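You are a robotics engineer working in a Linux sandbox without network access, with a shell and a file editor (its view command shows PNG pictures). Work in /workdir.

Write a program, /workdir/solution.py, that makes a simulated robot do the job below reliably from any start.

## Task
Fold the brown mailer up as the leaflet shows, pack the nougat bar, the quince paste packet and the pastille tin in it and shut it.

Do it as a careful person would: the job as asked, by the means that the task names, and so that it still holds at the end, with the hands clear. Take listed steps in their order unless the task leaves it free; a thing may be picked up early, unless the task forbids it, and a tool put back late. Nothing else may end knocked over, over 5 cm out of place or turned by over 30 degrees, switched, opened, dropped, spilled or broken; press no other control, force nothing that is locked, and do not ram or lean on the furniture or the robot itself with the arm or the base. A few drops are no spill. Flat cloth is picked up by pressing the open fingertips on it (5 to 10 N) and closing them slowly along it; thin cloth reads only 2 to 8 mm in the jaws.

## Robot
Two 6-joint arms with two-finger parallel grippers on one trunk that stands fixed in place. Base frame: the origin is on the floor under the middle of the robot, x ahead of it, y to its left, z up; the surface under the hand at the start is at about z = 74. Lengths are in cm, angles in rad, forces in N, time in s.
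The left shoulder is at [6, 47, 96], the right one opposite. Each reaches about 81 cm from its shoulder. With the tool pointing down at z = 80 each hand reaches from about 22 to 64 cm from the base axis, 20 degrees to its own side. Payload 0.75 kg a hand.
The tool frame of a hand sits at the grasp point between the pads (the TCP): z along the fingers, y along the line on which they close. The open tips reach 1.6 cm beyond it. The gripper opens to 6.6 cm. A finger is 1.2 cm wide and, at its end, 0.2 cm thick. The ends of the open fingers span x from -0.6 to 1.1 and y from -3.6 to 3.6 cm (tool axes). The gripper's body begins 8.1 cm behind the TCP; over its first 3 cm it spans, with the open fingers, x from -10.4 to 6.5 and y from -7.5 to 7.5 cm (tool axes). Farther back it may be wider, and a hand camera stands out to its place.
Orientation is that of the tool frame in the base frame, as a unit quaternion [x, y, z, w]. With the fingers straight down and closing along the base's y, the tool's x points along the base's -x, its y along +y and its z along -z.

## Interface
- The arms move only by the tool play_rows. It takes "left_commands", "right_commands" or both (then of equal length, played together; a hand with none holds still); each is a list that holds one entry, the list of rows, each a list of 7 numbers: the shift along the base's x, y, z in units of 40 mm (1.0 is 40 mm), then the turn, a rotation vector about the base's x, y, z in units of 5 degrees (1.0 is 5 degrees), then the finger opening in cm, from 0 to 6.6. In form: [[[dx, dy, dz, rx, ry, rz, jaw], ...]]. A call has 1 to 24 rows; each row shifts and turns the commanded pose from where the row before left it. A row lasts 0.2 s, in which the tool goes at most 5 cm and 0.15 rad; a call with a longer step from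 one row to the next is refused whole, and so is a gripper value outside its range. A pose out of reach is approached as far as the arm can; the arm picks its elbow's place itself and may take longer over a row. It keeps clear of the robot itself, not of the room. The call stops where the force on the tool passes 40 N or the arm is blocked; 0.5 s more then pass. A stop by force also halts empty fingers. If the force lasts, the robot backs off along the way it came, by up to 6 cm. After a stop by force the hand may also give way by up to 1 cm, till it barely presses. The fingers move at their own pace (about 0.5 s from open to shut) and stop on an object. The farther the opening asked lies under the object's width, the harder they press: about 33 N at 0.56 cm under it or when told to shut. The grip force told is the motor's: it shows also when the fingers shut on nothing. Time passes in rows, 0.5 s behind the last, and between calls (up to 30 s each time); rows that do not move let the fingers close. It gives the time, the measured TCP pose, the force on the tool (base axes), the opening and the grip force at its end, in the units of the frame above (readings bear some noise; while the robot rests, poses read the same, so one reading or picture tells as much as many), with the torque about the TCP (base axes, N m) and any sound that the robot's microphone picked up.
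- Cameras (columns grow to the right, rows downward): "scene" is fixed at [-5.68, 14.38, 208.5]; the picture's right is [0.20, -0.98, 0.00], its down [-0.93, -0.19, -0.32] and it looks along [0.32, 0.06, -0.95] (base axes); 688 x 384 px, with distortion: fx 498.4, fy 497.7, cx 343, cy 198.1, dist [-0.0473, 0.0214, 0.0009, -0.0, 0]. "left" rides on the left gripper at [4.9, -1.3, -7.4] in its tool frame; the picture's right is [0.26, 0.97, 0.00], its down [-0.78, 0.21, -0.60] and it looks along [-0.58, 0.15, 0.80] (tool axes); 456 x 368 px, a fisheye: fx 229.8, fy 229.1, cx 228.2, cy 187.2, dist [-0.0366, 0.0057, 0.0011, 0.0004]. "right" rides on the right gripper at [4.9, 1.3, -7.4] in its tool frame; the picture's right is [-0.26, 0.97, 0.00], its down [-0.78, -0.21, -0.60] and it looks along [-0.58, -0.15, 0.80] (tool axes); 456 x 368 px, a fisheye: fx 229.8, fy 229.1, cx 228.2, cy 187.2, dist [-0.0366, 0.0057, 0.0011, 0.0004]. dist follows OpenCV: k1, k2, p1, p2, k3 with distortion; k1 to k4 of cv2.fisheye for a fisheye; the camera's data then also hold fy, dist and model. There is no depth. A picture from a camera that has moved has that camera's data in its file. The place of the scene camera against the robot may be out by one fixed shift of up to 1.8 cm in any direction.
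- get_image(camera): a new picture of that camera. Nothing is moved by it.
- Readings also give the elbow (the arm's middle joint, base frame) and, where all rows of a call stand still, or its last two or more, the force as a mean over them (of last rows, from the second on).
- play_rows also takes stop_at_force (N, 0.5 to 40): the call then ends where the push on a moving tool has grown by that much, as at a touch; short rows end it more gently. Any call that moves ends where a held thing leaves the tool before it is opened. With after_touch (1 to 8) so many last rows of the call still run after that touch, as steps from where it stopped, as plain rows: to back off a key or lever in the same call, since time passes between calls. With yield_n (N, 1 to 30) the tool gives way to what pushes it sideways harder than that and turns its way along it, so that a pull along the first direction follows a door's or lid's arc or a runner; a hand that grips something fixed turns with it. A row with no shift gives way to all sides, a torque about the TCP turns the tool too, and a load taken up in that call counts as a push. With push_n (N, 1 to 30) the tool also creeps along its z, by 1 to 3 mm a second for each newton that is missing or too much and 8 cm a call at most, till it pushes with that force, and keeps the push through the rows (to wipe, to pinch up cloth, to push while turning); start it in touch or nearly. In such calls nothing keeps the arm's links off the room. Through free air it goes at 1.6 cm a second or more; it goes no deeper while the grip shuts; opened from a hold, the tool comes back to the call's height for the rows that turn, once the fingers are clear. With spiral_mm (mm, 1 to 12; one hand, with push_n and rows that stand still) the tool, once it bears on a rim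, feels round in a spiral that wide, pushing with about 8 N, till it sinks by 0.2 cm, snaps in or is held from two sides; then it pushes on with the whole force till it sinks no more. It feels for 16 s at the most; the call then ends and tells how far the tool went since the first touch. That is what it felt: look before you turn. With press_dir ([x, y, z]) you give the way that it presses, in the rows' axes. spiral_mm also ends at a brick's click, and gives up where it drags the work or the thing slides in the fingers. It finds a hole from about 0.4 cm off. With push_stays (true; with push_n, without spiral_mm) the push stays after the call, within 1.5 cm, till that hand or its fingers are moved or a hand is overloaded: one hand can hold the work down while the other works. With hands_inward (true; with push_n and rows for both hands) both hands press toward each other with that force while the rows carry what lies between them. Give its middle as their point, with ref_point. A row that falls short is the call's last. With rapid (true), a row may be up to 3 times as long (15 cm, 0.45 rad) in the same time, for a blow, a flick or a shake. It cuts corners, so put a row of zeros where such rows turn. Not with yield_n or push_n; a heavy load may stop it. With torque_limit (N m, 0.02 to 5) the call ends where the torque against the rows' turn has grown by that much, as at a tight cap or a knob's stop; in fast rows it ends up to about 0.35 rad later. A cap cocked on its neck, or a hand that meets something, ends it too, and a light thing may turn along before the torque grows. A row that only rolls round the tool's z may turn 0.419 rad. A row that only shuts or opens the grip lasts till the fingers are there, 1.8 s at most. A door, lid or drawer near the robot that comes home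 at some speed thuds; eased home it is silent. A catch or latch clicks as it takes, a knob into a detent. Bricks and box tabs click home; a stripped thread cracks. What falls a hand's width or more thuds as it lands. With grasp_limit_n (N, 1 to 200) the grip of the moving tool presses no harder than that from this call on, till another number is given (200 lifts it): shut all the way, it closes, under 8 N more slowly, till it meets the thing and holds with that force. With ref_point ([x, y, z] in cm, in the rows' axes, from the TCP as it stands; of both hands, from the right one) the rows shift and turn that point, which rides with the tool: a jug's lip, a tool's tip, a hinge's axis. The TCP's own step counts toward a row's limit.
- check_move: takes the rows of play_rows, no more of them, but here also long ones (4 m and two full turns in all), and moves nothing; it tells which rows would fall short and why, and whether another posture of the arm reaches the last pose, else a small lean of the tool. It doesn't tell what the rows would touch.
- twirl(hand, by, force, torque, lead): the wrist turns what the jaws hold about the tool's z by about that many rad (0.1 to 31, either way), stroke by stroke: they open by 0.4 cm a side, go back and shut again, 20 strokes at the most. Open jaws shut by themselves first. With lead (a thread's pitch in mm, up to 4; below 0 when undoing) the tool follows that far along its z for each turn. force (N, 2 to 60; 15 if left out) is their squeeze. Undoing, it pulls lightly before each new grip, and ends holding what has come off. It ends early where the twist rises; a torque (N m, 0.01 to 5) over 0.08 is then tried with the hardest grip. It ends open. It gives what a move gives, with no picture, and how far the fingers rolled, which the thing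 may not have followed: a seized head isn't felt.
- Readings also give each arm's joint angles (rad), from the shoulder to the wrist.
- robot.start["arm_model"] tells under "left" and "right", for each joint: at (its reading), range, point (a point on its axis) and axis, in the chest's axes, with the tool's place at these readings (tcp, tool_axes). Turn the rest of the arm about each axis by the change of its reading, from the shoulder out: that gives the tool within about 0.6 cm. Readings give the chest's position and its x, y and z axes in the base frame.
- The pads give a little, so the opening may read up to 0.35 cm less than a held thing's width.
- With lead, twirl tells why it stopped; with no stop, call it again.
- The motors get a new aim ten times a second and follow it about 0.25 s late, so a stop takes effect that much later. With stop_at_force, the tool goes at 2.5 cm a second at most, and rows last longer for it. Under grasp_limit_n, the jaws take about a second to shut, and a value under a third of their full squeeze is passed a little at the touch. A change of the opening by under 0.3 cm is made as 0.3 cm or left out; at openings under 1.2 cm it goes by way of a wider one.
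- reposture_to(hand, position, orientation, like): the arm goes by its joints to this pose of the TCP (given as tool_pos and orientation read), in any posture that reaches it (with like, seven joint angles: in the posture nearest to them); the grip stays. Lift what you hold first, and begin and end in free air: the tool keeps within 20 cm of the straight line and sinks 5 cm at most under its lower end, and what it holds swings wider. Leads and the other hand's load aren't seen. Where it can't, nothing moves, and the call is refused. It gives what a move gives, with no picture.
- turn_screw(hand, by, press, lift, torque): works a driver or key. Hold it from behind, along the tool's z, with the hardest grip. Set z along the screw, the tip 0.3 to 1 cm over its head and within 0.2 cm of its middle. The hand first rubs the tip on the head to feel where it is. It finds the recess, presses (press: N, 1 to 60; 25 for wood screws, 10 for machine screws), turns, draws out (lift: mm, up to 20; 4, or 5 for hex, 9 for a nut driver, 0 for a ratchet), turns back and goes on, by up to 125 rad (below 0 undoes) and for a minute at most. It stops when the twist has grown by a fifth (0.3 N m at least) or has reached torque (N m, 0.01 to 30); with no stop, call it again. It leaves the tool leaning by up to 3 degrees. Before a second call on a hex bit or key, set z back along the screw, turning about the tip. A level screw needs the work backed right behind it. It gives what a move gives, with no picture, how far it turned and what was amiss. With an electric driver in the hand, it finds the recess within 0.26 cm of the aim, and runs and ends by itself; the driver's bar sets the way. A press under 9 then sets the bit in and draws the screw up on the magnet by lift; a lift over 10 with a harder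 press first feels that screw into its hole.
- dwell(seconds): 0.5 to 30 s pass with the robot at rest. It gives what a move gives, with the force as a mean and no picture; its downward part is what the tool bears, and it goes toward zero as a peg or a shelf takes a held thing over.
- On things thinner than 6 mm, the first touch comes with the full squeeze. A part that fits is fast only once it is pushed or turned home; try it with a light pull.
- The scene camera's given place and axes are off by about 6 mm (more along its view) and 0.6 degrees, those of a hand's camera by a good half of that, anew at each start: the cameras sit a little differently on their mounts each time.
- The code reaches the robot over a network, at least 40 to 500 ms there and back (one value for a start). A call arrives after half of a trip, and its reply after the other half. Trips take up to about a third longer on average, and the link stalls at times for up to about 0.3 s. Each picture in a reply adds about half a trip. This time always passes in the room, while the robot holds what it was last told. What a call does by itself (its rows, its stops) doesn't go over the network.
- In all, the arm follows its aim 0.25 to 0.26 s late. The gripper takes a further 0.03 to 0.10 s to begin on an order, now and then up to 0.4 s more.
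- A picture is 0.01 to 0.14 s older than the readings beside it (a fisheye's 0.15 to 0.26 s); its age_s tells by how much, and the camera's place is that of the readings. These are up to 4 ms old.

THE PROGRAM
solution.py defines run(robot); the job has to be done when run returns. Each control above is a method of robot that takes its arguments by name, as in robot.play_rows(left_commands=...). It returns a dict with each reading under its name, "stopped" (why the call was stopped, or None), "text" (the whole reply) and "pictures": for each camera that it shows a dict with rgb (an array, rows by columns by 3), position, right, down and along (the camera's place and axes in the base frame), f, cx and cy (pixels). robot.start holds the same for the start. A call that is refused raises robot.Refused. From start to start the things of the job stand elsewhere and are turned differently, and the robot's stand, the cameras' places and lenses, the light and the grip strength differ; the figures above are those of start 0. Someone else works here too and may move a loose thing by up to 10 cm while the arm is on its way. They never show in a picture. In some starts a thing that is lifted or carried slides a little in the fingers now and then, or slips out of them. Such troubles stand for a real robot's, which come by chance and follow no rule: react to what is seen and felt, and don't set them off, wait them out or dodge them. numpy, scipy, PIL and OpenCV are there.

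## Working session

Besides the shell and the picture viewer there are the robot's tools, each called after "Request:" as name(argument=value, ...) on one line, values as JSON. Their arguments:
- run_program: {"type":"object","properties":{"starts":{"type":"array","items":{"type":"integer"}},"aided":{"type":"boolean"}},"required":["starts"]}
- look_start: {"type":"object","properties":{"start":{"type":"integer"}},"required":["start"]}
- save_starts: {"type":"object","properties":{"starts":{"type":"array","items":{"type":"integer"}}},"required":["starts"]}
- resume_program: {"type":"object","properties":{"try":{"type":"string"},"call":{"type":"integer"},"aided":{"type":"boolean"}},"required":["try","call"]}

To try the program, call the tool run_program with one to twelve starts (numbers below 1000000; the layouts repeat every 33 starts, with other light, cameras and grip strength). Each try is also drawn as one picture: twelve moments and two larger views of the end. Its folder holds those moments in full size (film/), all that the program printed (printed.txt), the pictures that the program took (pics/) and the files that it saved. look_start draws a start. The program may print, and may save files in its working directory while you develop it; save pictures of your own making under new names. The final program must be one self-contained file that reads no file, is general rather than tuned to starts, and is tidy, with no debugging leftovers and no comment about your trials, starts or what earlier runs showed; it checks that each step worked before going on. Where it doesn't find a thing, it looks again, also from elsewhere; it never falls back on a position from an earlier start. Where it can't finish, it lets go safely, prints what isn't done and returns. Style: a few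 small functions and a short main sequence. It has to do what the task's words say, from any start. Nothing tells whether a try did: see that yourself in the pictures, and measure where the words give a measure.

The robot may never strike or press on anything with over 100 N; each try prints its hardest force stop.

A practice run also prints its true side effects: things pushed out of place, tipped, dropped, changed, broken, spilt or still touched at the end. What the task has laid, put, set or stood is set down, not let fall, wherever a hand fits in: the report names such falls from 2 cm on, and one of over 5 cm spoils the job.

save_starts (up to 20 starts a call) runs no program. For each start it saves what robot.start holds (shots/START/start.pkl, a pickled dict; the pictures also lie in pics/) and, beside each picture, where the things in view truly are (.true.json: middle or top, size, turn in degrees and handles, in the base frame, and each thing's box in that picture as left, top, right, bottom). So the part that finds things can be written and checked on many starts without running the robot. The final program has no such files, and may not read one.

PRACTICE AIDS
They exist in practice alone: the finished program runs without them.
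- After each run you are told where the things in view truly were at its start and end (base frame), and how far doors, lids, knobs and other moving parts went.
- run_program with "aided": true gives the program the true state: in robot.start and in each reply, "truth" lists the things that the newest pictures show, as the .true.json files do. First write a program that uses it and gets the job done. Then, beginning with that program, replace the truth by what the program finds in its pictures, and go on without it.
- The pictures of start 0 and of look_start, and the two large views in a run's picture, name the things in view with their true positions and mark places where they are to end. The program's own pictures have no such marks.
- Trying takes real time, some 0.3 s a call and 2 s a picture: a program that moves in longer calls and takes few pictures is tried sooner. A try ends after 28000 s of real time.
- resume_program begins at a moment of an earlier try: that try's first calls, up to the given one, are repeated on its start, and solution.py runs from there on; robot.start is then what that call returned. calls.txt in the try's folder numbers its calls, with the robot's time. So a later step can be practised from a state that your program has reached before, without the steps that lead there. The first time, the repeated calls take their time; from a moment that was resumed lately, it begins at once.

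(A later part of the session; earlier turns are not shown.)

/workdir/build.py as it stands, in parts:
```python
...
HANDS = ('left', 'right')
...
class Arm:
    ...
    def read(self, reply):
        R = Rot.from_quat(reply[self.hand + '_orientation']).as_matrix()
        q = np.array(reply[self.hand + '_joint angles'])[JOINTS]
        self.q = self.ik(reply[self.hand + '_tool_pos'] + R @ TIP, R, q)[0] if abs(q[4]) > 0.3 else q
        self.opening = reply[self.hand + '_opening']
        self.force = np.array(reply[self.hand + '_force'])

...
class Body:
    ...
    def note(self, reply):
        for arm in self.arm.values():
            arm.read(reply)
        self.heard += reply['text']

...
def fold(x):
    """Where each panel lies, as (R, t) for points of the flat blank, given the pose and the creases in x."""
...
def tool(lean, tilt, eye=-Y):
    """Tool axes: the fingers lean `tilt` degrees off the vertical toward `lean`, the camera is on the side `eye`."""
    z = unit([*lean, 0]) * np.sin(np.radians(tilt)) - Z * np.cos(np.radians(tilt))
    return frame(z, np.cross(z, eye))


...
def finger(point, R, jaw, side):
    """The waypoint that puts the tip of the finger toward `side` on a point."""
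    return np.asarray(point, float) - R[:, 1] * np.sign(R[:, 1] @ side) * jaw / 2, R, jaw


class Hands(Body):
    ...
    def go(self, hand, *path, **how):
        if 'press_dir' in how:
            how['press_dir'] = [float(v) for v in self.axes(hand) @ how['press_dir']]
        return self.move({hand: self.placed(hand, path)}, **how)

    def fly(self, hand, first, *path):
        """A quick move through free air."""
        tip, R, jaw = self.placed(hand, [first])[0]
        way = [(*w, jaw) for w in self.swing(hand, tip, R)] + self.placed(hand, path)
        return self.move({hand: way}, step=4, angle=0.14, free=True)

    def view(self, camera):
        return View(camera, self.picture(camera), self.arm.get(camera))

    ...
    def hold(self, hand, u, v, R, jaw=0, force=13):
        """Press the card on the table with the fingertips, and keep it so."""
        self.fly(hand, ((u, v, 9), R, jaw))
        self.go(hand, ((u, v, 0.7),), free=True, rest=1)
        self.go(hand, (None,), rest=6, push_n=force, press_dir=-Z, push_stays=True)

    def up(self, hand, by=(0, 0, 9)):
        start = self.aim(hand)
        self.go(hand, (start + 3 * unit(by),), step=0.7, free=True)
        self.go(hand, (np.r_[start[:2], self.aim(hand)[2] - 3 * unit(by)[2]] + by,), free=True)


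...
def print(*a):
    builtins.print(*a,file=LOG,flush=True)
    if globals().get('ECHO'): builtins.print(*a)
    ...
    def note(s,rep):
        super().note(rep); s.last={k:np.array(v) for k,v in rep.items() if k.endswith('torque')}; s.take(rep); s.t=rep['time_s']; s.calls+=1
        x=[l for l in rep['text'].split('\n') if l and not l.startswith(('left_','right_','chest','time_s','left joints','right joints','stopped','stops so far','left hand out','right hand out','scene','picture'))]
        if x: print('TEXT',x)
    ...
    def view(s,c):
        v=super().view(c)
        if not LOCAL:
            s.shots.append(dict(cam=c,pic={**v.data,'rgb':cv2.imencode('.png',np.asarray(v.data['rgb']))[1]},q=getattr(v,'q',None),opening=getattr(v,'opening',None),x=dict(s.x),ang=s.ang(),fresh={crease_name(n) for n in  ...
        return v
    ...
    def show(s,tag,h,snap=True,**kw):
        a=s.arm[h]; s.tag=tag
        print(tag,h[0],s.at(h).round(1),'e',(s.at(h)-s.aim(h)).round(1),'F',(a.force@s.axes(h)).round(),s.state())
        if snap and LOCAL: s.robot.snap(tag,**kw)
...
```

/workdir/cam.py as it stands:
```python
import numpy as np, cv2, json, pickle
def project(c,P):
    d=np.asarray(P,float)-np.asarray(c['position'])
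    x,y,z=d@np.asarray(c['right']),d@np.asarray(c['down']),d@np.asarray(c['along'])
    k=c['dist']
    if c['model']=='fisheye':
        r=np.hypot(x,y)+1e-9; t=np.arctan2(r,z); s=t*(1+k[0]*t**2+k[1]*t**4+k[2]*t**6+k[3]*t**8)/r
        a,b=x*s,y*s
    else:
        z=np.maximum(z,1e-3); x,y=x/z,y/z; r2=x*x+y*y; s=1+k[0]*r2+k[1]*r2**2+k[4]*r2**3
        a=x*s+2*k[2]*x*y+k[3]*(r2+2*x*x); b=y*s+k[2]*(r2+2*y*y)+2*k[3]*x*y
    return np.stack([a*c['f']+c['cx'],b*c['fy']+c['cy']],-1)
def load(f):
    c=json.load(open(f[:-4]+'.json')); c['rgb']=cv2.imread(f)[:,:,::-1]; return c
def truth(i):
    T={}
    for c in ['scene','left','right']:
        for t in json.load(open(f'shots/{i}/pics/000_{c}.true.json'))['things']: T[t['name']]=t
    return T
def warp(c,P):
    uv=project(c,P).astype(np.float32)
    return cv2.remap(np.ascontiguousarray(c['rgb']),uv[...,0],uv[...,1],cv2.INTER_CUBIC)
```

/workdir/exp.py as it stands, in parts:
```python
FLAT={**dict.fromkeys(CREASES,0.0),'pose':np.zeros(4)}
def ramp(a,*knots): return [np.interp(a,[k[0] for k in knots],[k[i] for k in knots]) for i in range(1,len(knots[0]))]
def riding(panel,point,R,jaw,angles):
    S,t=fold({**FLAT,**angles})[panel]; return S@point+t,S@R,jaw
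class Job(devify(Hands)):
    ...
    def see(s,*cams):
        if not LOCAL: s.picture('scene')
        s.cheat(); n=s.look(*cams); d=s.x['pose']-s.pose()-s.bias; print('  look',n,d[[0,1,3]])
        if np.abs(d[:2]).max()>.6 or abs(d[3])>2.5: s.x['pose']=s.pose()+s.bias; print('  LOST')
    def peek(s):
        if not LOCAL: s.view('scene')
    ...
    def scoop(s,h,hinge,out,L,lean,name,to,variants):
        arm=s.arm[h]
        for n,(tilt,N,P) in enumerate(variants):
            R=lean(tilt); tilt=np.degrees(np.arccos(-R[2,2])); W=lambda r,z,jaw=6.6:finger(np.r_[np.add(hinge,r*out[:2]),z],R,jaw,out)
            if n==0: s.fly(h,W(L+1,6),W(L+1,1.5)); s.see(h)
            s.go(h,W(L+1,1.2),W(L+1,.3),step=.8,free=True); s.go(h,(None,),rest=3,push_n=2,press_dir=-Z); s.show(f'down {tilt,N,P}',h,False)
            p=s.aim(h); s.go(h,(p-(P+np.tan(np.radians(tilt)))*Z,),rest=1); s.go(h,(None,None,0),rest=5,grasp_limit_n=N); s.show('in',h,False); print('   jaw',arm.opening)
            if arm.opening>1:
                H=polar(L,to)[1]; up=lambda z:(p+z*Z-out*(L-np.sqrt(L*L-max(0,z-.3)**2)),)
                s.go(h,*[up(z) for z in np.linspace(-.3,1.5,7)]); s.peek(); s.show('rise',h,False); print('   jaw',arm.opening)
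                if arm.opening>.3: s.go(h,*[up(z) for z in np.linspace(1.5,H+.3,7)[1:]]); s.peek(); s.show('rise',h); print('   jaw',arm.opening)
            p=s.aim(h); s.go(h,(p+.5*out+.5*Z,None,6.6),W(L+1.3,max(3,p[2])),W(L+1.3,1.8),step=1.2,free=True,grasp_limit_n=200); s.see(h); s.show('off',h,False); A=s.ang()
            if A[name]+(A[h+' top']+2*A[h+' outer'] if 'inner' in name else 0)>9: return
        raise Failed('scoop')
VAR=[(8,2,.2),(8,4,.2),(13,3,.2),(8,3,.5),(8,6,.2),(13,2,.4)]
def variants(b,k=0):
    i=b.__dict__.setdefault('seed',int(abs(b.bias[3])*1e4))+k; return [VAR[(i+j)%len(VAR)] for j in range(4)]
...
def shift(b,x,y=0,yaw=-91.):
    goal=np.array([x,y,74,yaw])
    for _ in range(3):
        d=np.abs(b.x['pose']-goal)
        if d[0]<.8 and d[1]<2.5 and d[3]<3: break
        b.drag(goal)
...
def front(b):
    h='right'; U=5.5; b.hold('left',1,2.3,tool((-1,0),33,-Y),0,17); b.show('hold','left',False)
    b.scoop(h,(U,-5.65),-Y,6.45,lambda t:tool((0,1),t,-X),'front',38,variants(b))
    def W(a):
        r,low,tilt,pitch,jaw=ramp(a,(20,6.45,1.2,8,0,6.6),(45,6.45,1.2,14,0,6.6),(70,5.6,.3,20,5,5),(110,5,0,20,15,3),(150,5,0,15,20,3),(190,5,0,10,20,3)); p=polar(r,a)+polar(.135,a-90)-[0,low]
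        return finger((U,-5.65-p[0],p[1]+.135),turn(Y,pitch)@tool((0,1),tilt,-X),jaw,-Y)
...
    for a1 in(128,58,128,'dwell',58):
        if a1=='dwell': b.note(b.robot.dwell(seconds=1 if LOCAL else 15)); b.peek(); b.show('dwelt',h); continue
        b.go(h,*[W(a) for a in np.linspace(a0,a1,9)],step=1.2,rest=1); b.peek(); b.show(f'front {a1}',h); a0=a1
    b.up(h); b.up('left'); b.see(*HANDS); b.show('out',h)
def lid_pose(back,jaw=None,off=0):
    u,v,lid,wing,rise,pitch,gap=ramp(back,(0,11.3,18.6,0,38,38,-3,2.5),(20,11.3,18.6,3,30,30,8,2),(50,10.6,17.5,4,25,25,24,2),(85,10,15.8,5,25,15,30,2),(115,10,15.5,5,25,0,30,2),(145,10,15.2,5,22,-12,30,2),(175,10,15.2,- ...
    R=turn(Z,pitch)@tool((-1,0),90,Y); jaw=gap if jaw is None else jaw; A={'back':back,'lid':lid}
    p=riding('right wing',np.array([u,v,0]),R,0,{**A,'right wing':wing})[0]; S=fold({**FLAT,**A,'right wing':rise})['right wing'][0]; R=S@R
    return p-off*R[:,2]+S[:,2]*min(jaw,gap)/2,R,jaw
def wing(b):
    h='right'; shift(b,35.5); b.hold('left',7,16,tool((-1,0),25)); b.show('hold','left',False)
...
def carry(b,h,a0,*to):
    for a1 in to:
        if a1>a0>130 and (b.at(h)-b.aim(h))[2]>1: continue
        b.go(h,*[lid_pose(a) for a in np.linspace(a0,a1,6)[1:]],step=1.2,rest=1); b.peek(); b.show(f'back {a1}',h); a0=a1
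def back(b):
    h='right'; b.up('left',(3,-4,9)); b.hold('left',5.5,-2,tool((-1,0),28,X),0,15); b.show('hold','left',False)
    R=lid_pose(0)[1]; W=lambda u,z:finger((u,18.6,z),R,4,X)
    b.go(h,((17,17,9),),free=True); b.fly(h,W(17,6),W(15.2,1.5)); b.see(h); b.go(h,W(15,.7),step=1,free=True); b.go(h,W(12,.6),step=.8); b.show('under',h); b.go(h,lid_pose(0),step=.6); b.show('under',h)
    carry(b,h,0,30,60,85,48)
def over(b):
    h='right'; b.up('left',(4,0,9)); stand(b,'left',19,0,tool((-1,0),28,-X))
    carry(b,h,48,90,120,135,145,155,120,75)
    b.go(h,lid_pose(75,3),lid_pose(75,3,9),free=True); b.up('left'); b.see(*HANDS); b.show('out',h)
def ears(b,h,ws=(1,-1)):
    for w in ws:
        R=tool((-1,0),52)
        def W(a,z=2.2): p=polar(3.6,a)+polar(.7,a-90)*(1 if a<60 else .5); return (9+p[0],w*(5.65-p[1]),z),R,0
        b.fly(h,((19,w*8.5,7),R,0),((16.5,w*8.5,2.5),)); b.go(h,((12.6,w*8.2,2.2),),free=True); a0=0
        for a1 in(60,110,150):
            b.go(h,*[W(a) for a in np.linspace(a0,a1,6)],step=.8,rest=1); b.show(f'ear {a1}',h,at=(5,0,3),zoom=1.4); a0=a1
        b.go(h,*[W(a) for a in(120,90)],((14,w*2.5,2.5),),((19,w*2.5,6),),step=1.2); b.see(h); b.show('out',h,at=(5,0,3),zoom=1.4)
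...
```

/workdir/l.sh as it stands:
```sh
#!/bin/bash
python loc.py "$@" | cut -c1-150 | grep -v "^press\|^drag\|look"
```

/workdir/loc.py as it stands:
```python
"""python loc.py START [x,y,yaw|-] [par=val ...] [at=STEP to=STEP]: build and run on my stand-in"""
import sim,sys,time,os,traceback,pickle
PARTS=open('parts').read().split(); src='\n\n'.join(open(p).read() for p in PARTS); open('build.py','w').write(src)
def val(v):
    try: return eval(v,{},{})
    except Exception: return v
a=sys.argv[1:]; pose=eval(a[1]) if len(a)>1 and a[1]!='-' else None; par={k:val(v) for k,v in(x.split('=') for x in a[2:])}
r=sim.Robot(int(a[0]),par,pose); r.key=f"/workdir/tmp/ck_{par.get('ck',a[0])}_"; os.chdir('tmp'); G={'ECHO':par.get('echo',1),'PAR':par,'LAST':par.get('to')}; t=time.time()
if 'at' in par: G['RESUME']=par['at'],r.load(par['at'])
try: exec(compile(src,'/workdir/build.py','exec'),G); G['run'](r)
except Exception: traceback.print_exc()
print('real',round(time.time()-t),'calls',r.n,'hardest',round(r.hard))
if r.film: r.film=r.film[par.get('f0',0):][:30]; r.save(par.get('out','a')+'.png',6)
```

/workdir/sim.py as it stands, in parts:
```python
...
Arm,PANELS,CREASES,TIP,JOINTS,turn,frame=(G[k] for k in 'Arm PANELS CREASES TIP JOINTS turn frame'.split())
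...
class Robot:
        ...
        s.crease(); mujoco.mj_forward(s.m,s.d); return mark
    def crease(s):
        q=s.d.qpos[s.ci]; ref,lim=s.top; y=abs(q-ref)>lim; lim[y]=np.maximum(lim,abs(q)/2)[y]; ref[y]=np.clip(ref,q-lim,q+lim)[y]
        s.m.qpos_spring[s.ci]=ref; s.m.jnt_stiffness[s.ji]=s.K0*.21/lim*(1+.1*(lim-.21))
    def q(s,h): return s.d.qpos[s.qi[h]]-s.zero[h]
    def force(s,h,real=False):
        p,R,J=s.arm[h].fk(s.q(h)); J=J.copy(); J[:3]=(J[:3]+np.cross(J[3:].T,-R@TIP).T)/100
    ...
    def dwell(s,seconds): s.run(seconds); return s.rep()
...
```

```bash
cd /workdir && python - <<'E'
s=open('exp.py').read()
s=s.replace("s.go(h,(p-(P+np.tan(np.radians(tilt)))*Z,),rest=1); s.go(h,(None,None,0),rest=5,grasp_limit_n=N); s.show('in',h,False); print","s.go(h,(p-P*Z,),(None,None,4.4),rest=2); s.peek(); s.view(h); s.show('on',h,False); s.go(h,(None,None,0),rest=3,grasp_limit_n=N); s.show('in',h,False); print")
s=s.replace("tilt=np.degrees(np.arccos(-R[2,2])); ","").replace("W(L+1,1.2),W(L+1,.3)","W(L+.55,1.2),W(L+.55,.3)").replace("W(L+1,1.5)","W(L+.6,1.5)")
s=s.replace("VAR=[(8,2,.2),(8,4,.2),(13,3,.2),(8,3,.5),(8,6,.2),(13,2,.4)]","VAR=[(8,2,.1),(8,4,.1),(12,3,.2),(8,3,.3),(8,6,.1),(12,4,.3)]")
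s=s.replace("np.linspace(-.3,1.5,7)","np.linspace(-.1,1.5,8)")
s=s.replace("shift(b,35.5); b.hold('left',7,16,tool((-1,0),25))","shift(b,37,0,-96); b.hold('left',0,17.5,tool((-1,-.4),30))")
open('exp.py','w').write(s)
E
time ./l.sh 6 - at=front to=wing;  ./l.sh 6 - at=front to=wing my=2 muf=.7 | grep -v "^front\|^dwe"
```

```text
== front call 28 t 38.7
hold l [0.2 2.7 0.4] e [-0.8  0.4  0. ] F [ 18. -14.  22.] box[-0.3  0.7 -0.1] 
down (12, 3, 0.2) r [ 5.5 -9.4  0.6] e [ 0. -0.  0.] F [ 0. -2.  7.] box[-0.   0.  -0.2] 
on r [ 5.6 -9.7  0.4] e [ 0.1 -0.3 -0.1] F [ 1. -4.  8.] box[-0.2  0.  -0.6] 
in r [ 5.6 -9.7  0.3] e [ 0.1 -0.3 -0.1] F [ 13. -10.   8.] box[-0.2  0.  -0.7] 
   jaw 4.32
rise r [ 5.9 -9.9  1.7] e [ 0.4 -0.6 -0.4] F [ 0. -5. -8.] box[-0.5  0.1 -1.9] F=13
   jaw 2.89
rise r [ 5.8 -8.6  4.7] e [ 0.3 -0.6 -0.2] F [ 1. -6. -5.] box[-0.5  0.1 -2. ] F=44
   jaw 1.92
off r [  5.  -11.1   2.5] e [0. 0. 0.] F [1. 1. 7.] box[ 0.  -0.  -0.2] F=26
front 128 r [ 5.6 -1.2  4.8] e [-0.1  0.   0.2] F [  9. -12.   9.] box[-0.1 -0.  -0.3] F=126
front 58 r [ 5.5 -6.2  5.3] e [0. 0. 0.] F [13. -7.  5.] box[-0.1 -0.  -0.3] F=68
front 128 r [ 5.6 -1.3  4.8] e [-0.  -0.   0.2] F [  9. -12.   9.] box[-0.1 -0.  -0.3] F=126
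dwelt r [ 5.6 -1.3  4.8] e [-0.  -0.   0.2] F [  9. -12.   9.] box[-0.1 -0.  -0.3] F=126
front 58 r [ 5.5 -6.2  5.3] e [0. 0. 0.] F [13. -7.  5.] box[-0.1 -0.  -0.4] F=68
out r [ 6.3 -5.6 14.3] e [ 0. -0.  0.] F [-1.  3. -7.] box[ 0.1 -0.  -0.3] F=68
== wing call 58 t 86.3
FAILED the left hand cannot reach [55. -1. 83.]
time 111.7
real 25 calls 47 hardest 34
== front call 28 t 38.7
hold l [0.1 2.7 0.4] e [-0.9  0.4  0. ] F [ 18. -14.  22.] box[-0.3  0.7 -0.1] 
down (12, 3, 0.2) r [ 5.5 -9.4  0.6] e [ 0. -0.  0.] F [ 0. -2.  7.] box[ 0.  -0.  -0.2] 
on r [ 5.7 -9.7  0.4] e [ 0.2 -0.2 -0.1] F [ 1. -4.  8.] box[-0.2 -0.  -0.7] 
in r [ 5.7 -9.7  0.3] e [ 0.2 -0.3 -0.1] F [ 13. -10.   8.] box[-0.3 -0.  -0.7] 
   jaw 4.33
rise r [ 5.5 -9.3  2.2] e [-0. -0.  0.] F [-1. -1. -7.] box[-0.5  0.1 -1.9] 
   jaw 0.0
off r [  5.1 -10.8   2.5] e [0. 0. 0.] F [1. 1. 7.] box[-0.  -0.  -0.2] 
down (8, 3, 0.3) r [ 5.5 -9.4  0.4] e [-0. -0.  0.] F [10. -8.  7.] box[-0.  -0.  -0.2] 
on r [ 5.5 -9.7  0.2] e [ 0.  -0.3  0. ] F [ 7. -9.  9.] box[-0.1 -0.  -0.5] 
in r [ 5.5 -9.7  0.2] e [ 0.  -0.3  0. ] F [ 7. -9.  9.] box[-0.1 -0.  -0.5] 
   jaw 4.44
rise r [ 5.8 -9.9  1.4] e [ 0.3 -0.6 -0.5] F [ -6.  -2. -10.] box[-0.3  0.1 -1.7]t1 F=8
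   jaw 3.31
rise r [ 5.5 -8.   4.7] e [ 0. -0.  0.] F [-2. -1. -7.] box[-0.4  0.1 -2.3] 
   jaw 0.0
off r [  4.9 -10.8   2.3] e [0. 0. 0.] F [2. 1. 7.] box[-0.  -0.  -0.2] 
down (8, 6, 0.1) r [ 5.5 -9.4  0.4] e [0. 0. 0.] F [ 9. -9.  7.] box[-0.  -0.  -0.2] 
on r [ 5.6 -9.7  0.2] e [ 0.1 -0.3 -0.2] F [ 7. -8.  7.] box[-0.2 -0.  -0.8] 
in r [  5.7 -10.1   0.1] e [ 0.2 -0.7 -0.3] F [ 3. -9.  9.] box[-0.3 -0.  -1.3] 
   jaw 3.21
rise r [  6.1 -10.4   1.2] e [ 0.6 -1.1 -0.7] F [-10.  -1.  -9.] box[-1.  -0.1 -4.1] F=9
   jaw 0.46
rise r [ 5.5 -8.   4.7] e [ 0. -0.  0.] F [-2. -1. -7.] box[-1.2 -0.1 -4.9] 
   jaw 0.0
off r [  4.5 -11.7   2.3] e [0. 0. 0.] F [2. 1. 7.] box[-0.  -0.  -0.2] 
down (12, 4, 0.3) r [ 5.5 -9.4  0.7] e [0. 0. 0.] F [-1. -1.  7.] box[-0.  -0.  -0.2] 
on r [ 5.5 -9.8  0.3] e [ 0.  -0.4 -0. ] F [-1. -5. 10.] box[-0.  -0.  -0.3] 
in r [ 5.5 -9.8  0.3] e [ 0.  -0.4 -0. ] F [  8. -13.  10.] box[-0.  -0.  -0.4] 
   jaw 4.43
rise r [  5.9 -10.2   1.4] e [ 0.4 -0.9 -0.8] F [ -5.  -3. -11.] box[-0.3  0.1 -1.9] F=10
   jaw 2.72
rise r [ 5.5 -8.1  4.9] e [ 0. -0.  0.] F [-2. -0. -7.] box[-0.3  0.1 -2.3] F=4
   jaw 0.0
off r [  5.  -10.7   2.5] e [0. 0. 0.] F [2. 1. 7.] box[ 0.  -0.  -0.2] F=4
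FAILED scoop
time 103.5
real 12 calls 46 hardest 33
real	0m26.712s
user	0m26.532s
sys	0m0.137s
```

```bash
cd /workdir && sed -i "s/b.hold('left',0,17.5,tool((-1,-.4),30))/b.hold('left',3,17.5,tool((-1,.5),32))/" exp.py && ./l.sh 6 - at=front to=front echo=0 && time ./l.sh 6 - at=wing | grep -v "jaw\|^in \|^on "
```

```text
real 10 calls 29 hardest 34
== wing call 58 t 86.3
   !! call 21: force in row 3
STOP force in row 3
hold l [ 2.7 18.   0.5] e [0. 0. 0.] F [-0.  0. -0.] box[-0.2  0.2  0.4] F=67
down (8, 3, 0.3) r [11.2 18.6  0.7] e [0. 0. 0.] F [-0. -2.  6.] box[ 0.  -0.1 -0.4] F=67
rise r [11.9 18.6  1.8] e [ 0.8  0.  -0.3] F [ 6.  0. -5.] box[ 0.  -0.4 -0.6] F=66 Rw=17
rise r [10.2 18.7  5.1] e [0.4 0.1 0.3] F [ 21. -23.   5.] box[-0.1 -0.4 -0.8] F=66 Rw=64
off r [12.5 18.5  2.5] e [0. 0. 0.] F [-1. -2.  6.] box[-0.  -0.  -0.4] F=66 Rw=35
== back call 92 t 135.3
hold l [ 5.2 -1.9  0.6] e [-0.3  0.1  0. ] F [ 13. -12.  22.] box[-0.   0.2 -0.5] F=66 Rw=35
under r [10.7 18.6  2.2] e [-0.  -0.   0.1] F [  8. -13.   8.] box[-0.1 -0.2 -0.1] F=66 Rw=35
under r [10.  18.5  2.8] e [ 0.  -0.1 -0.1] F [ 2.  1. -6.] box[-0.1 -0.2 -0.1] F=66 Rw=37
back 30 r [10.4 15.2  8.5] e [0.1 0.  0. ] F [-3. 14. -7.] box[-0.1 -0.2 -0.1] F=66 B=21 lid=8 Rw=49
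back 60 r [ 9.8  9.6 11.2] e [-0.1  0.1  0.3] F [-2. 14. -6.] box[-0.1 -0.2 -0.1] F=66 B=42 lid=11 Rw=67
back 85 r [ 9.   4.3 10.6] e [-0.6 -0.3  0.3] F [-5. 10. -8.] box[-0.1 -0.2 -0.1] F=66 B=22 lid=-2 Rw=43
back 48 r [ 9.9 11.7 10.4] e [-0.1 -0.2  0.1] F [  4. -13.   6.] box[-0.1 -0.2 -0.1] F=66 B=22 lid=-2 Rw=43
== over call 109 t 172.3
hold l [18.8  0.1  0.6] e [-0.2  0.1  0. ] F [  7. -13.  24.] box[-0.1 -0.3  0.4] F=66 B=23 lid=-2 Rw=43
   pressed level -0.0 z 0.561 F [  6.83 -13.37  23.66] T 
back 90 r [ 9.   3.4 10.5] e [-0.7 -0.4  0.4] F [-5. 10. -9.] box[-0.1 -0.3  0.5] F=66 B=23 lid=-2 Rw=43
back 120 r [ 9.  -1.3  7.9] e [-0.9 -0.5  0.4] F [ 1.  3. 10.] box[-0.1 -0.3  0.5] F=66 B=23 lid=-2 Rw=43
back 135 r [ 8.9 -2.9  6. ] e [-1.1 -0.5  0.4] F [ 0.  4. 10.] box[-0.1 -0.3  0.5] F=66 B=23 lid=-2 Rw=43
back 145 r [ 8.9 -3.6  4.6] e [-1.3 -0.5  0.5] F [-0.  4. 11.] box[-0.1 -0.3  0.5] F=61 B=23 lid=-2 Rfe=-3 Rw=43
   !! call 62: right rail touches quince paste packet
   !! call 62: force in row 5
STOP force in row 5
back 155 r [ 8.7 -3.9  4.8] e [0. 0. 0.] F [ 0. -0. -0.] box[-0.1 -0.3  0.5] F=57 B=23 lid=-2 Rfe=-5 Rw=43
   !! call 63: right rail touches quince paste packet
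back 120 r [ 8.8 -1.   8.9] e [-1.1 -0.2  1.4] F [ -1.  -3. -10.] box[ 0.  -0.3  0.7] F=57 B=23 lid=-2 Rw=43
back 75 r [ 9.   6.4 12. ] e [-0.7 -0.1  1.2] F [  5. -11.   7.] box[ 0.  -0.3  0.7] F=57 B=23 lid=-2 Rw=43
out r [17.1  5.  16.3] e [-0.4 -0.1  0.9] F [-8.  9. -8.] box[ 0.   0.1 -0. ] F=57 B=23 Rw=43
== rears call 128 t 209.7
ear 60 r [11.1  2.7  2.2] e [-0.  0. -0.] F [-4. 10. -9.] box[-0.3  0.6 -0.2] F=58 B=24 Rw=42
ear 110 r [8.1 2.1 2.2] e [-0.  0.  0.] F [ 8. -7.  9.] box[-0.3  0.6 -0.2] F=58 B=24 Rw=42
ear 150 r [6.1 3.5 2.2] e [-0.  0. -0.] F [ 9. -8.  8.] box[-0.3  0.6 -0.2] F=58 B=24 Rw=42
out r [18.4  2.   6. ] e [-0.  0. -0.] F [ -6.   8. -10.] box[ 0.1 -0.1  0. ] F=58 B=24 Rw=42
ear 60 r [10.4 -2.2  2.8] e [-0.7  0.5  0.6] F [ 8. -7. 10.] box[-0.6 -0.7  3.4] F=75 B=25 Rfe=66 Rw=42
ear 110 r [ 7.5 -1.6  2.9] e [-0.6  0.6  0.7] F [ 9. -6. 10.] box[-0.6 -0.7  3.4] F=75 B=25 Rfe=102 Rw=42
ear 150 r [ 5.3 -2.9  3. ] e [-0.7  0.7  0.8] F [ 9. -4. 10.] box[-0.6 -0.7  3.4] F=65 B=25 Rfe=133 Rw=42
out r [19.3 -1.3  6.6] e [-0.6  0.7  0.6] F [ -7.   6. -11.] box[ 0.2 -0.   0.1] F=68 B=25 Rfe=72 Rw=42
== rside call 148 t 255.9
down (8, 6, 0.1) r [20.2 -0.   0.4] e [-0. -0.  0.] F [2. 1. 8.] box[ 0.1 -0.1 -0. ] F=68 B=25 Rfe=72 Rw=42
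rise r [21.2 -0.4  1.5] e [ 1.1 -0.4 -0.4] F [ 9.  4. -7.] box[ 0.1 -0.2  0.4] F=68 B=25 Rt=6 Ri=6 Rfe=72 Rw=42
rise r [17.  -0.2  6.5] e [ 0.1 -0.2 -0. ] F [11. -7.  6.] box[ 0.1 -0.3  0.4] F=68 B=25 Ri=39 Rfe=72 Rw=42
off r [21.1  0.2  2.3] e [0. 0. 0.] F [-1. -2.  8.] box[ 0.1 -0.  -0.1] F=68 B=25 Ri=39 Rfe=72 Rw=42
== rroll call 161 t 274.7
roll r [19.5  0.   1.7] e [ 0.1  0.  -0. ] F [ 7. -5. 12.] box[ 0.1 -0.  -0.1] F=67 B=25 Rt=4 Ri=48 Rfe=72 Rw=42
roll r [17.2 -0.   3.5] e [ 0.1 -0.  -0.1] F [ 8. -5. 13.] box[ 0.1 -0.  -0.1] F=67 B=25 Ro=15 Rt=11 Ri=64 Rfe=72 Rw=42
roll r [13.4 -0.   5.4] e [ 0.  -0.   0.1] F [ 8. -5. 13.] box[ 0.1 -0.  -0.1] F=67 B=25 Ro=43 Rt=19 Ri=67 Rfe=72 Rw=42
roll r [10.8  0.   6.3] e [-0.   0.   0.1] F [ 4. -0. -8.] box[ 0.1 -0.  -0.1] F=66 B=25 Ro=62 Rt=21 Ri=64 Rfe=75 Rw=42
roll r [ 8.7 -0.   6.7] e [ 0.  -0.   0.1] F [ 2.  1. -8.] box[ 0.1 -0.  -0.1] F=64 B=25 Ro=83 Rt=18 Ri=57 Rfe=86 Rw=42
roll r [ 7.4 -0.   5.9] e [-0.2 -0.   0.3] F [13. -8.  7.] box[ 0.1 -0.  -0.1] F=64 B=25 Ro=96 Rt=23 Ri=67 Rfe=105 Rw=42
roll r [6.9 0.1 5.1] e [-0.7  0.1  1.3] F [ 17. -10.  15.] box[ 0.1 -0.  -0.1] F=65 B=25 Ro=99 Rt=30 Ri=77 Rfe=112 Rw=42
   !! call 112: near left rail / right rail 2
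roll r [7.5 0.2 5. ] e [-0.7  0.2  2.1] F [ 24. -14.  23.] box[ 0.1 -0.  -0.1] F=65 B=25 Ro=95 Rt=25 Ri=100 Rfe=101 Rw=42
   !! call 113: near left rail / right rail 1
roll r [7.6 0.2 5.1] e [-1.2  0.2  2.5] F [ 24. -14.  24.] box[ 0.1 -0.  -0.2] F=66 B=25 Ro=95 Rt=28 Ri=100 Rfe=101 Rw=42
   !! call 114: near left rail / right rail 1
pinch r [7.6 0.3 5.1] e [-1.1  0.3  2.5] F [ 3. -2. 29.] box[ 0.1 -0.  -0.2] F=67 B=25 Ro=95 Rt=29 Ri=100 Rfe=101 Rw=42
opening 2.73
   !! call 115: near left rail / right finger1 0
open r [7.5 0.5 4.4] e [-1.3  0.5  1.8] F [-1. -2. 19.] box[ 0.  -0.  -0.3] F=67 B=25 Ro=94 Rt=28 Ri=100 Rfe=100 Rw=42
   !! call 116: near left rail / right rail 2
   !! call 117: near left rail / right rail 2
out r [ 9.  -0.1 11.3] e [ 0.3 -0.1 -0.3] F [-2.  0. -6.] box[ 0.1  0.2 -0.2] F=67 B=25 Ro=53 Rt=19 Ri=55 Rfe=72 Rw=42
== end call 177 t 301.7
time 301.7
real 41 calls 119 hardest 42
real	0m42.027s
user	0m41.844s
sys	0m0.198s
```

View /workdir/tmp/a.png

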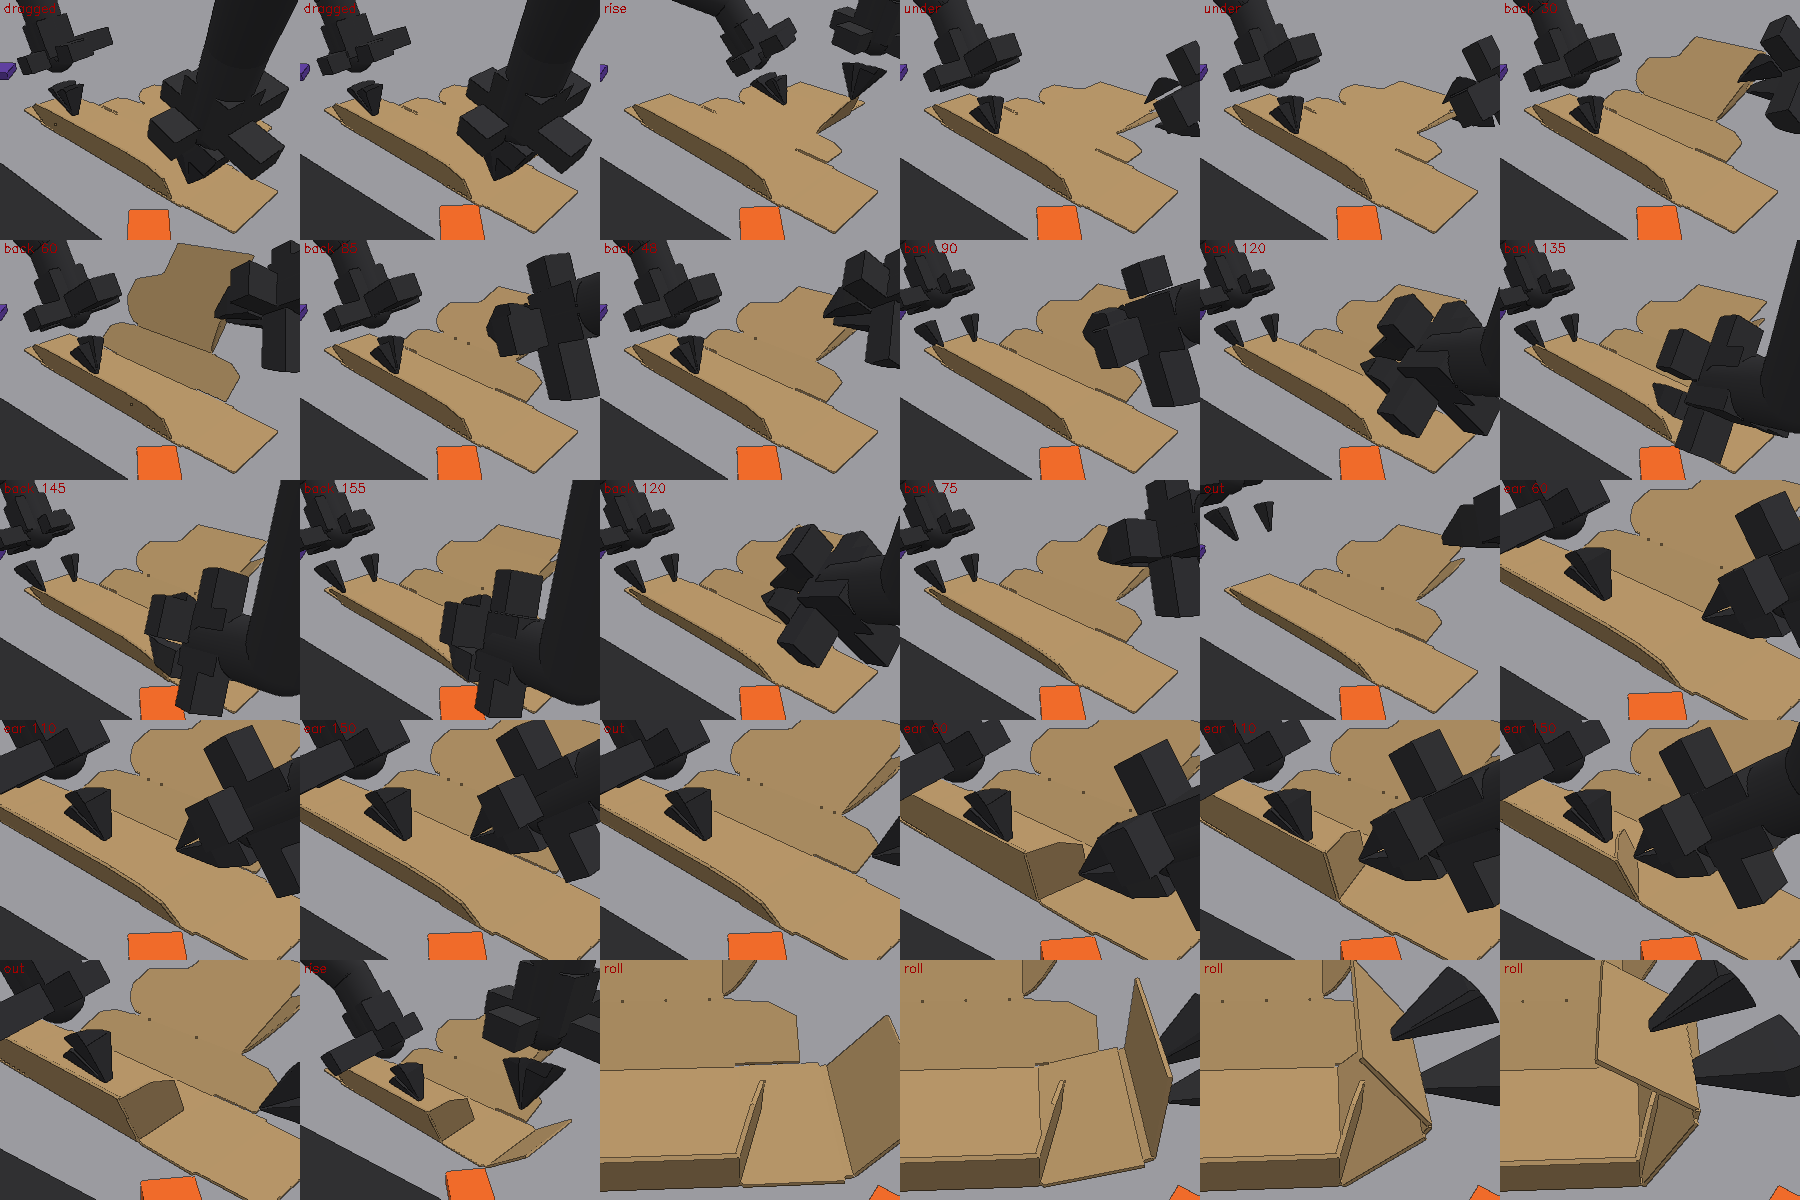

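```bash
cd /workdir
python - <<'E'
s=open('sim.py').read()
a=s.index("    def crease(s):"); b=s.index("    def q(s,h)")
s=s[:a]+'''    def crease(s):
        q=s.d.qpos[s.ci]; ref,lim=s.top; y=abs(q-ref)>lim; lim[y]=np.maximum(lim,abs(q)*.48)[y]; ref[y]=np.clip(ref,q-lim,q+lim)[y]
        y=(abs(q-ref)>np.maximum(.21,abs(q)*.39))&(abs(q-ref)>.8*lim); ref[y]+=(np.sign(q-ref)*(abs(q-ref)-np.maximum(.21,abs(q)*.39))*.01/7)[y]
        s.m.qpos_spring[s.ci]=ref; s.m.jnt_stiffness[s.ji]=s.K0*.21/lim*(1+.1*(lim-.21))
'''+s[b:]
open('sim.py','w').write(s)
s=open('exp.py').read()
a=s.index("    a0=20; b.go(h,finger"); b=s.index("def ears(")
s=s[:a]+'''    a0=20; b.go(h,finger((U,-13,1.0),tool((0,1),8,-X),6.6,-Y),free=True)
    for a1 in(95,125,138,'dwell',70):
        if a1=='dwell': b.note(b.robot.dwell(seconds=20)); b.peek(); b.show('dwelt',h); continue
        b.go(h,*[W(a) for a in np.linspace(a0,a1,9)],step=1.2,rest=1,free=a1==95); b.peek(); b.show(f'front {a1}',h); a0=a1
    b.up(h); b.up('left'); b.see(*HANDS); b.show('out',h)
def lid_pose(back,jaw=None,off=0):
    u,lid,rise,pitch,gap=ramp(back,(0,10.2,0,36,-3,3),(8,9,2,36,0,3),(20,7.3,4,33,8,3),(55,7,4,15,22,3),(85,7,4,0,30,2.5),(110,7,2,0,30,2.5),(145,7,-2,-5,30,2.5))
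    R=turn(Z,pitch)@tool((-1,0),90,Y); jaw=gap if jaw is None else jaw; A={'back':back,'lid':lid}
    p=riding('right wing',np.array([u,16,0]),R,0,{**A,'right wing':rise})[0]; S=fold({**FLAT,**A,'right wing':rise})['right wing'][0]; R=S@R
    return p-off*R[:,2]+S[:,2]*(jaw+.27)/2,R,jaw
def wing(b):
    h='right'; shift(b,37,0,-96); b.hold('left',3,17.5,tool((-1,.5),32),0,10); b.show('hold','left',False)
    b.scoop(h,(8.25,18.6),X,5.65,lambda t:tool((-1,0),t+4),'right wing',42,variants(b,1))
def carry(b,h,a0,*to,jaw=None):
    for a1 in to:
        b.go(h,*[lid_pose(a,jaw) for a in np.linspace(a0,a1,6)[1:]],step=1.2,rest=1); b.peek(); b.show(f'back {a1}',h); a0=a1
def back(b):
    h='right'; b.up('left',(3,-4,9)); b.hold('left',-2,-2.5,tool((-1,.25),30,Y),0,15); b.show('hold','left',False)
    R=lid_pose(0)[1]; W=lambda u,z:finger((u,16,z),R,3,X)
    b.go(h,((17,17,9),),free=True); b.fly(h,W(17,6),W(14.7,1.5)); b.see(h); b.go(h,W(14.5,.7),step=1,free=True); b.go(h,W(11.5,.6),step=.8); b.show('under',h); b.go(h,lid_pose(0),step=.6); b.show('under',h)
    carry(b,h,0,20,55,92); b.go(h,lid_pose(92,0),rest=3); b.show('pinch',h); print('opening',b.arm[h].opening)
def over(b):
    h='right'; b.up('left',(3,-1,9)); b.go('left',((24,-3,14),),free=True); b.show('alone',h)
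    carry(b,h,92,115,132,141,jaw=0); b.note(b.robot.dwell(seconds=20)); b.peek(); b.show('dwelt',h); carry(b,h,141,85,jaw=0)
    b.go(h,lid_pose(85,4),rest=2); b.go(h,lid_pose(85,4,9),free=True); b.see(*HANDS); b.show('out',h)
'''+s[b:]
open('exp.py','w').write(s)
E
time ./l.sh 6 - at=front to=over f0=8| grep -v "jaw\|^in \|^on \|^down\|^rise"
```

```text
== front call 28 t 38.7
hold l [0.2 2.7 0.4] e [-0.8  0.4  0. ] F [ 18. -14.  22.] box[-0.3  0.7 -0.1] 
off r [  5.  -11.1   2.5] e [0. 0. 0.] F [1. 1. 7.] box[ 0.  -0.  -0.2] F=27
front 95 r [ 5.6 -3.7  5.9] e [-0.  -0.2  0.1] F [-12.   4.  -4.] box[-0.1 -0.  -0.3] F=92
front 125 r [ 5.6 -1.3  4.9] e [-0.   0.1  0.2] F [  8. -12.   9.] box[-0.1 -0.  -0.5] F=124
front 138 r [ 5.6 -0.5  4.1] e [-0.1  0.1  0.1] F [  8. -12.   9.] box[-0.1 -0.  -0.5] F=137
dwelt r [ 5.6 -0.5  4.1] e [-0.1  0.1  0.1] F [  7. -11.   8.] box[-0.2 -0.  -0.6] F=137
front 70 r [ 5.6 -5.2  5.8] e [ 0.   0.1 -0.1] F [12. -7.  5.] box[-0.2 -0.  -0.6] F=89
out r [ 6.4 -4.8 14.9] e [ 0. -0.  0.] F [-1.  3. -7.] box[ 0.   0.  -0.4] F=88
== wing call 58 t 104.5
hold l [ 2.6 18.   0.5] e [-0.4  0.5  0. ] F [ 17. -28.  14.] box[-0.2  0.2  0.5] F=88
off r [12.2 18.5  2.5] e [0. 0. 0.] F [-1. -2.  6.] box[ 0.  -0.1 -0.4] F=88 Rw=27
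== back call 92 t 154.3
   !! call 68: left rail touches front
   !! call 69: left rail touches front
   !! call 69: force in row 0
STOP force in row 0
hold l [-2.3 -2.2  2.4] e [0. 0. 0.] F [-1.  0.  0.] box[ 0.7 -0.4 -1.4] F=90 Rw=27
   !! call 72: left rail touches front
   !! call 75: left rail touches front
under r [10.6 16.   1.8] e [ 0. -0. -0.] F [  8. -11.   8.] box[-0.  -0.1 -0.1] F=90 Rw=27
under r [ 9.  16.   2.4] e [ 0.1  0.  -0.1] F [  8. -12.   8.] box[-0.2 -0.2 -1.4] F=90 Rw=30
   !! call 78: left rail touches front
back 20 r [ 6.9 15.2  4.3] e [ 0.3  0.2 -0.3] F [-4. 12. -7.] box[-0.8 -0.6 -5.4]t6 F=94 B=2 Rw=34
back 55 r [ 6.9 11.   9.3] e [ 0.2  0.6 -0.1] F [-4. 13. -8.] box[-0.3 -0.7 -5.9]t26 F=113 B=4 Rw=32
   !! call 80: right d405 touches right inner
back 92 r [ 7.3  4.7 10.5] e [0.3 0.9 0.1] F [-4. 14. -7.] box[ 1.3 -1.5 -1.8]t21 F=85 B=53 Rw=28
pinch r [ 7.3  5.5 10.3] e [ 0.3  0.4 -0.1] F [  5. -11.   7.] box[ 1.8 -1.6 -2.7]t20 F=85 B=56 lid=2 Rw=18
opening 0.31
== over call 110 t 194.3
FAILED the left hand cannot reach [35. 15. 87.] 0.0 [ 0.67  0.17  2.09  0.7   0.57 -3.08]
time 197.5
real 32 calls 83 hardest 48
real	0m33.768s
user	0m33.399s
sys	0m0.140s
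```

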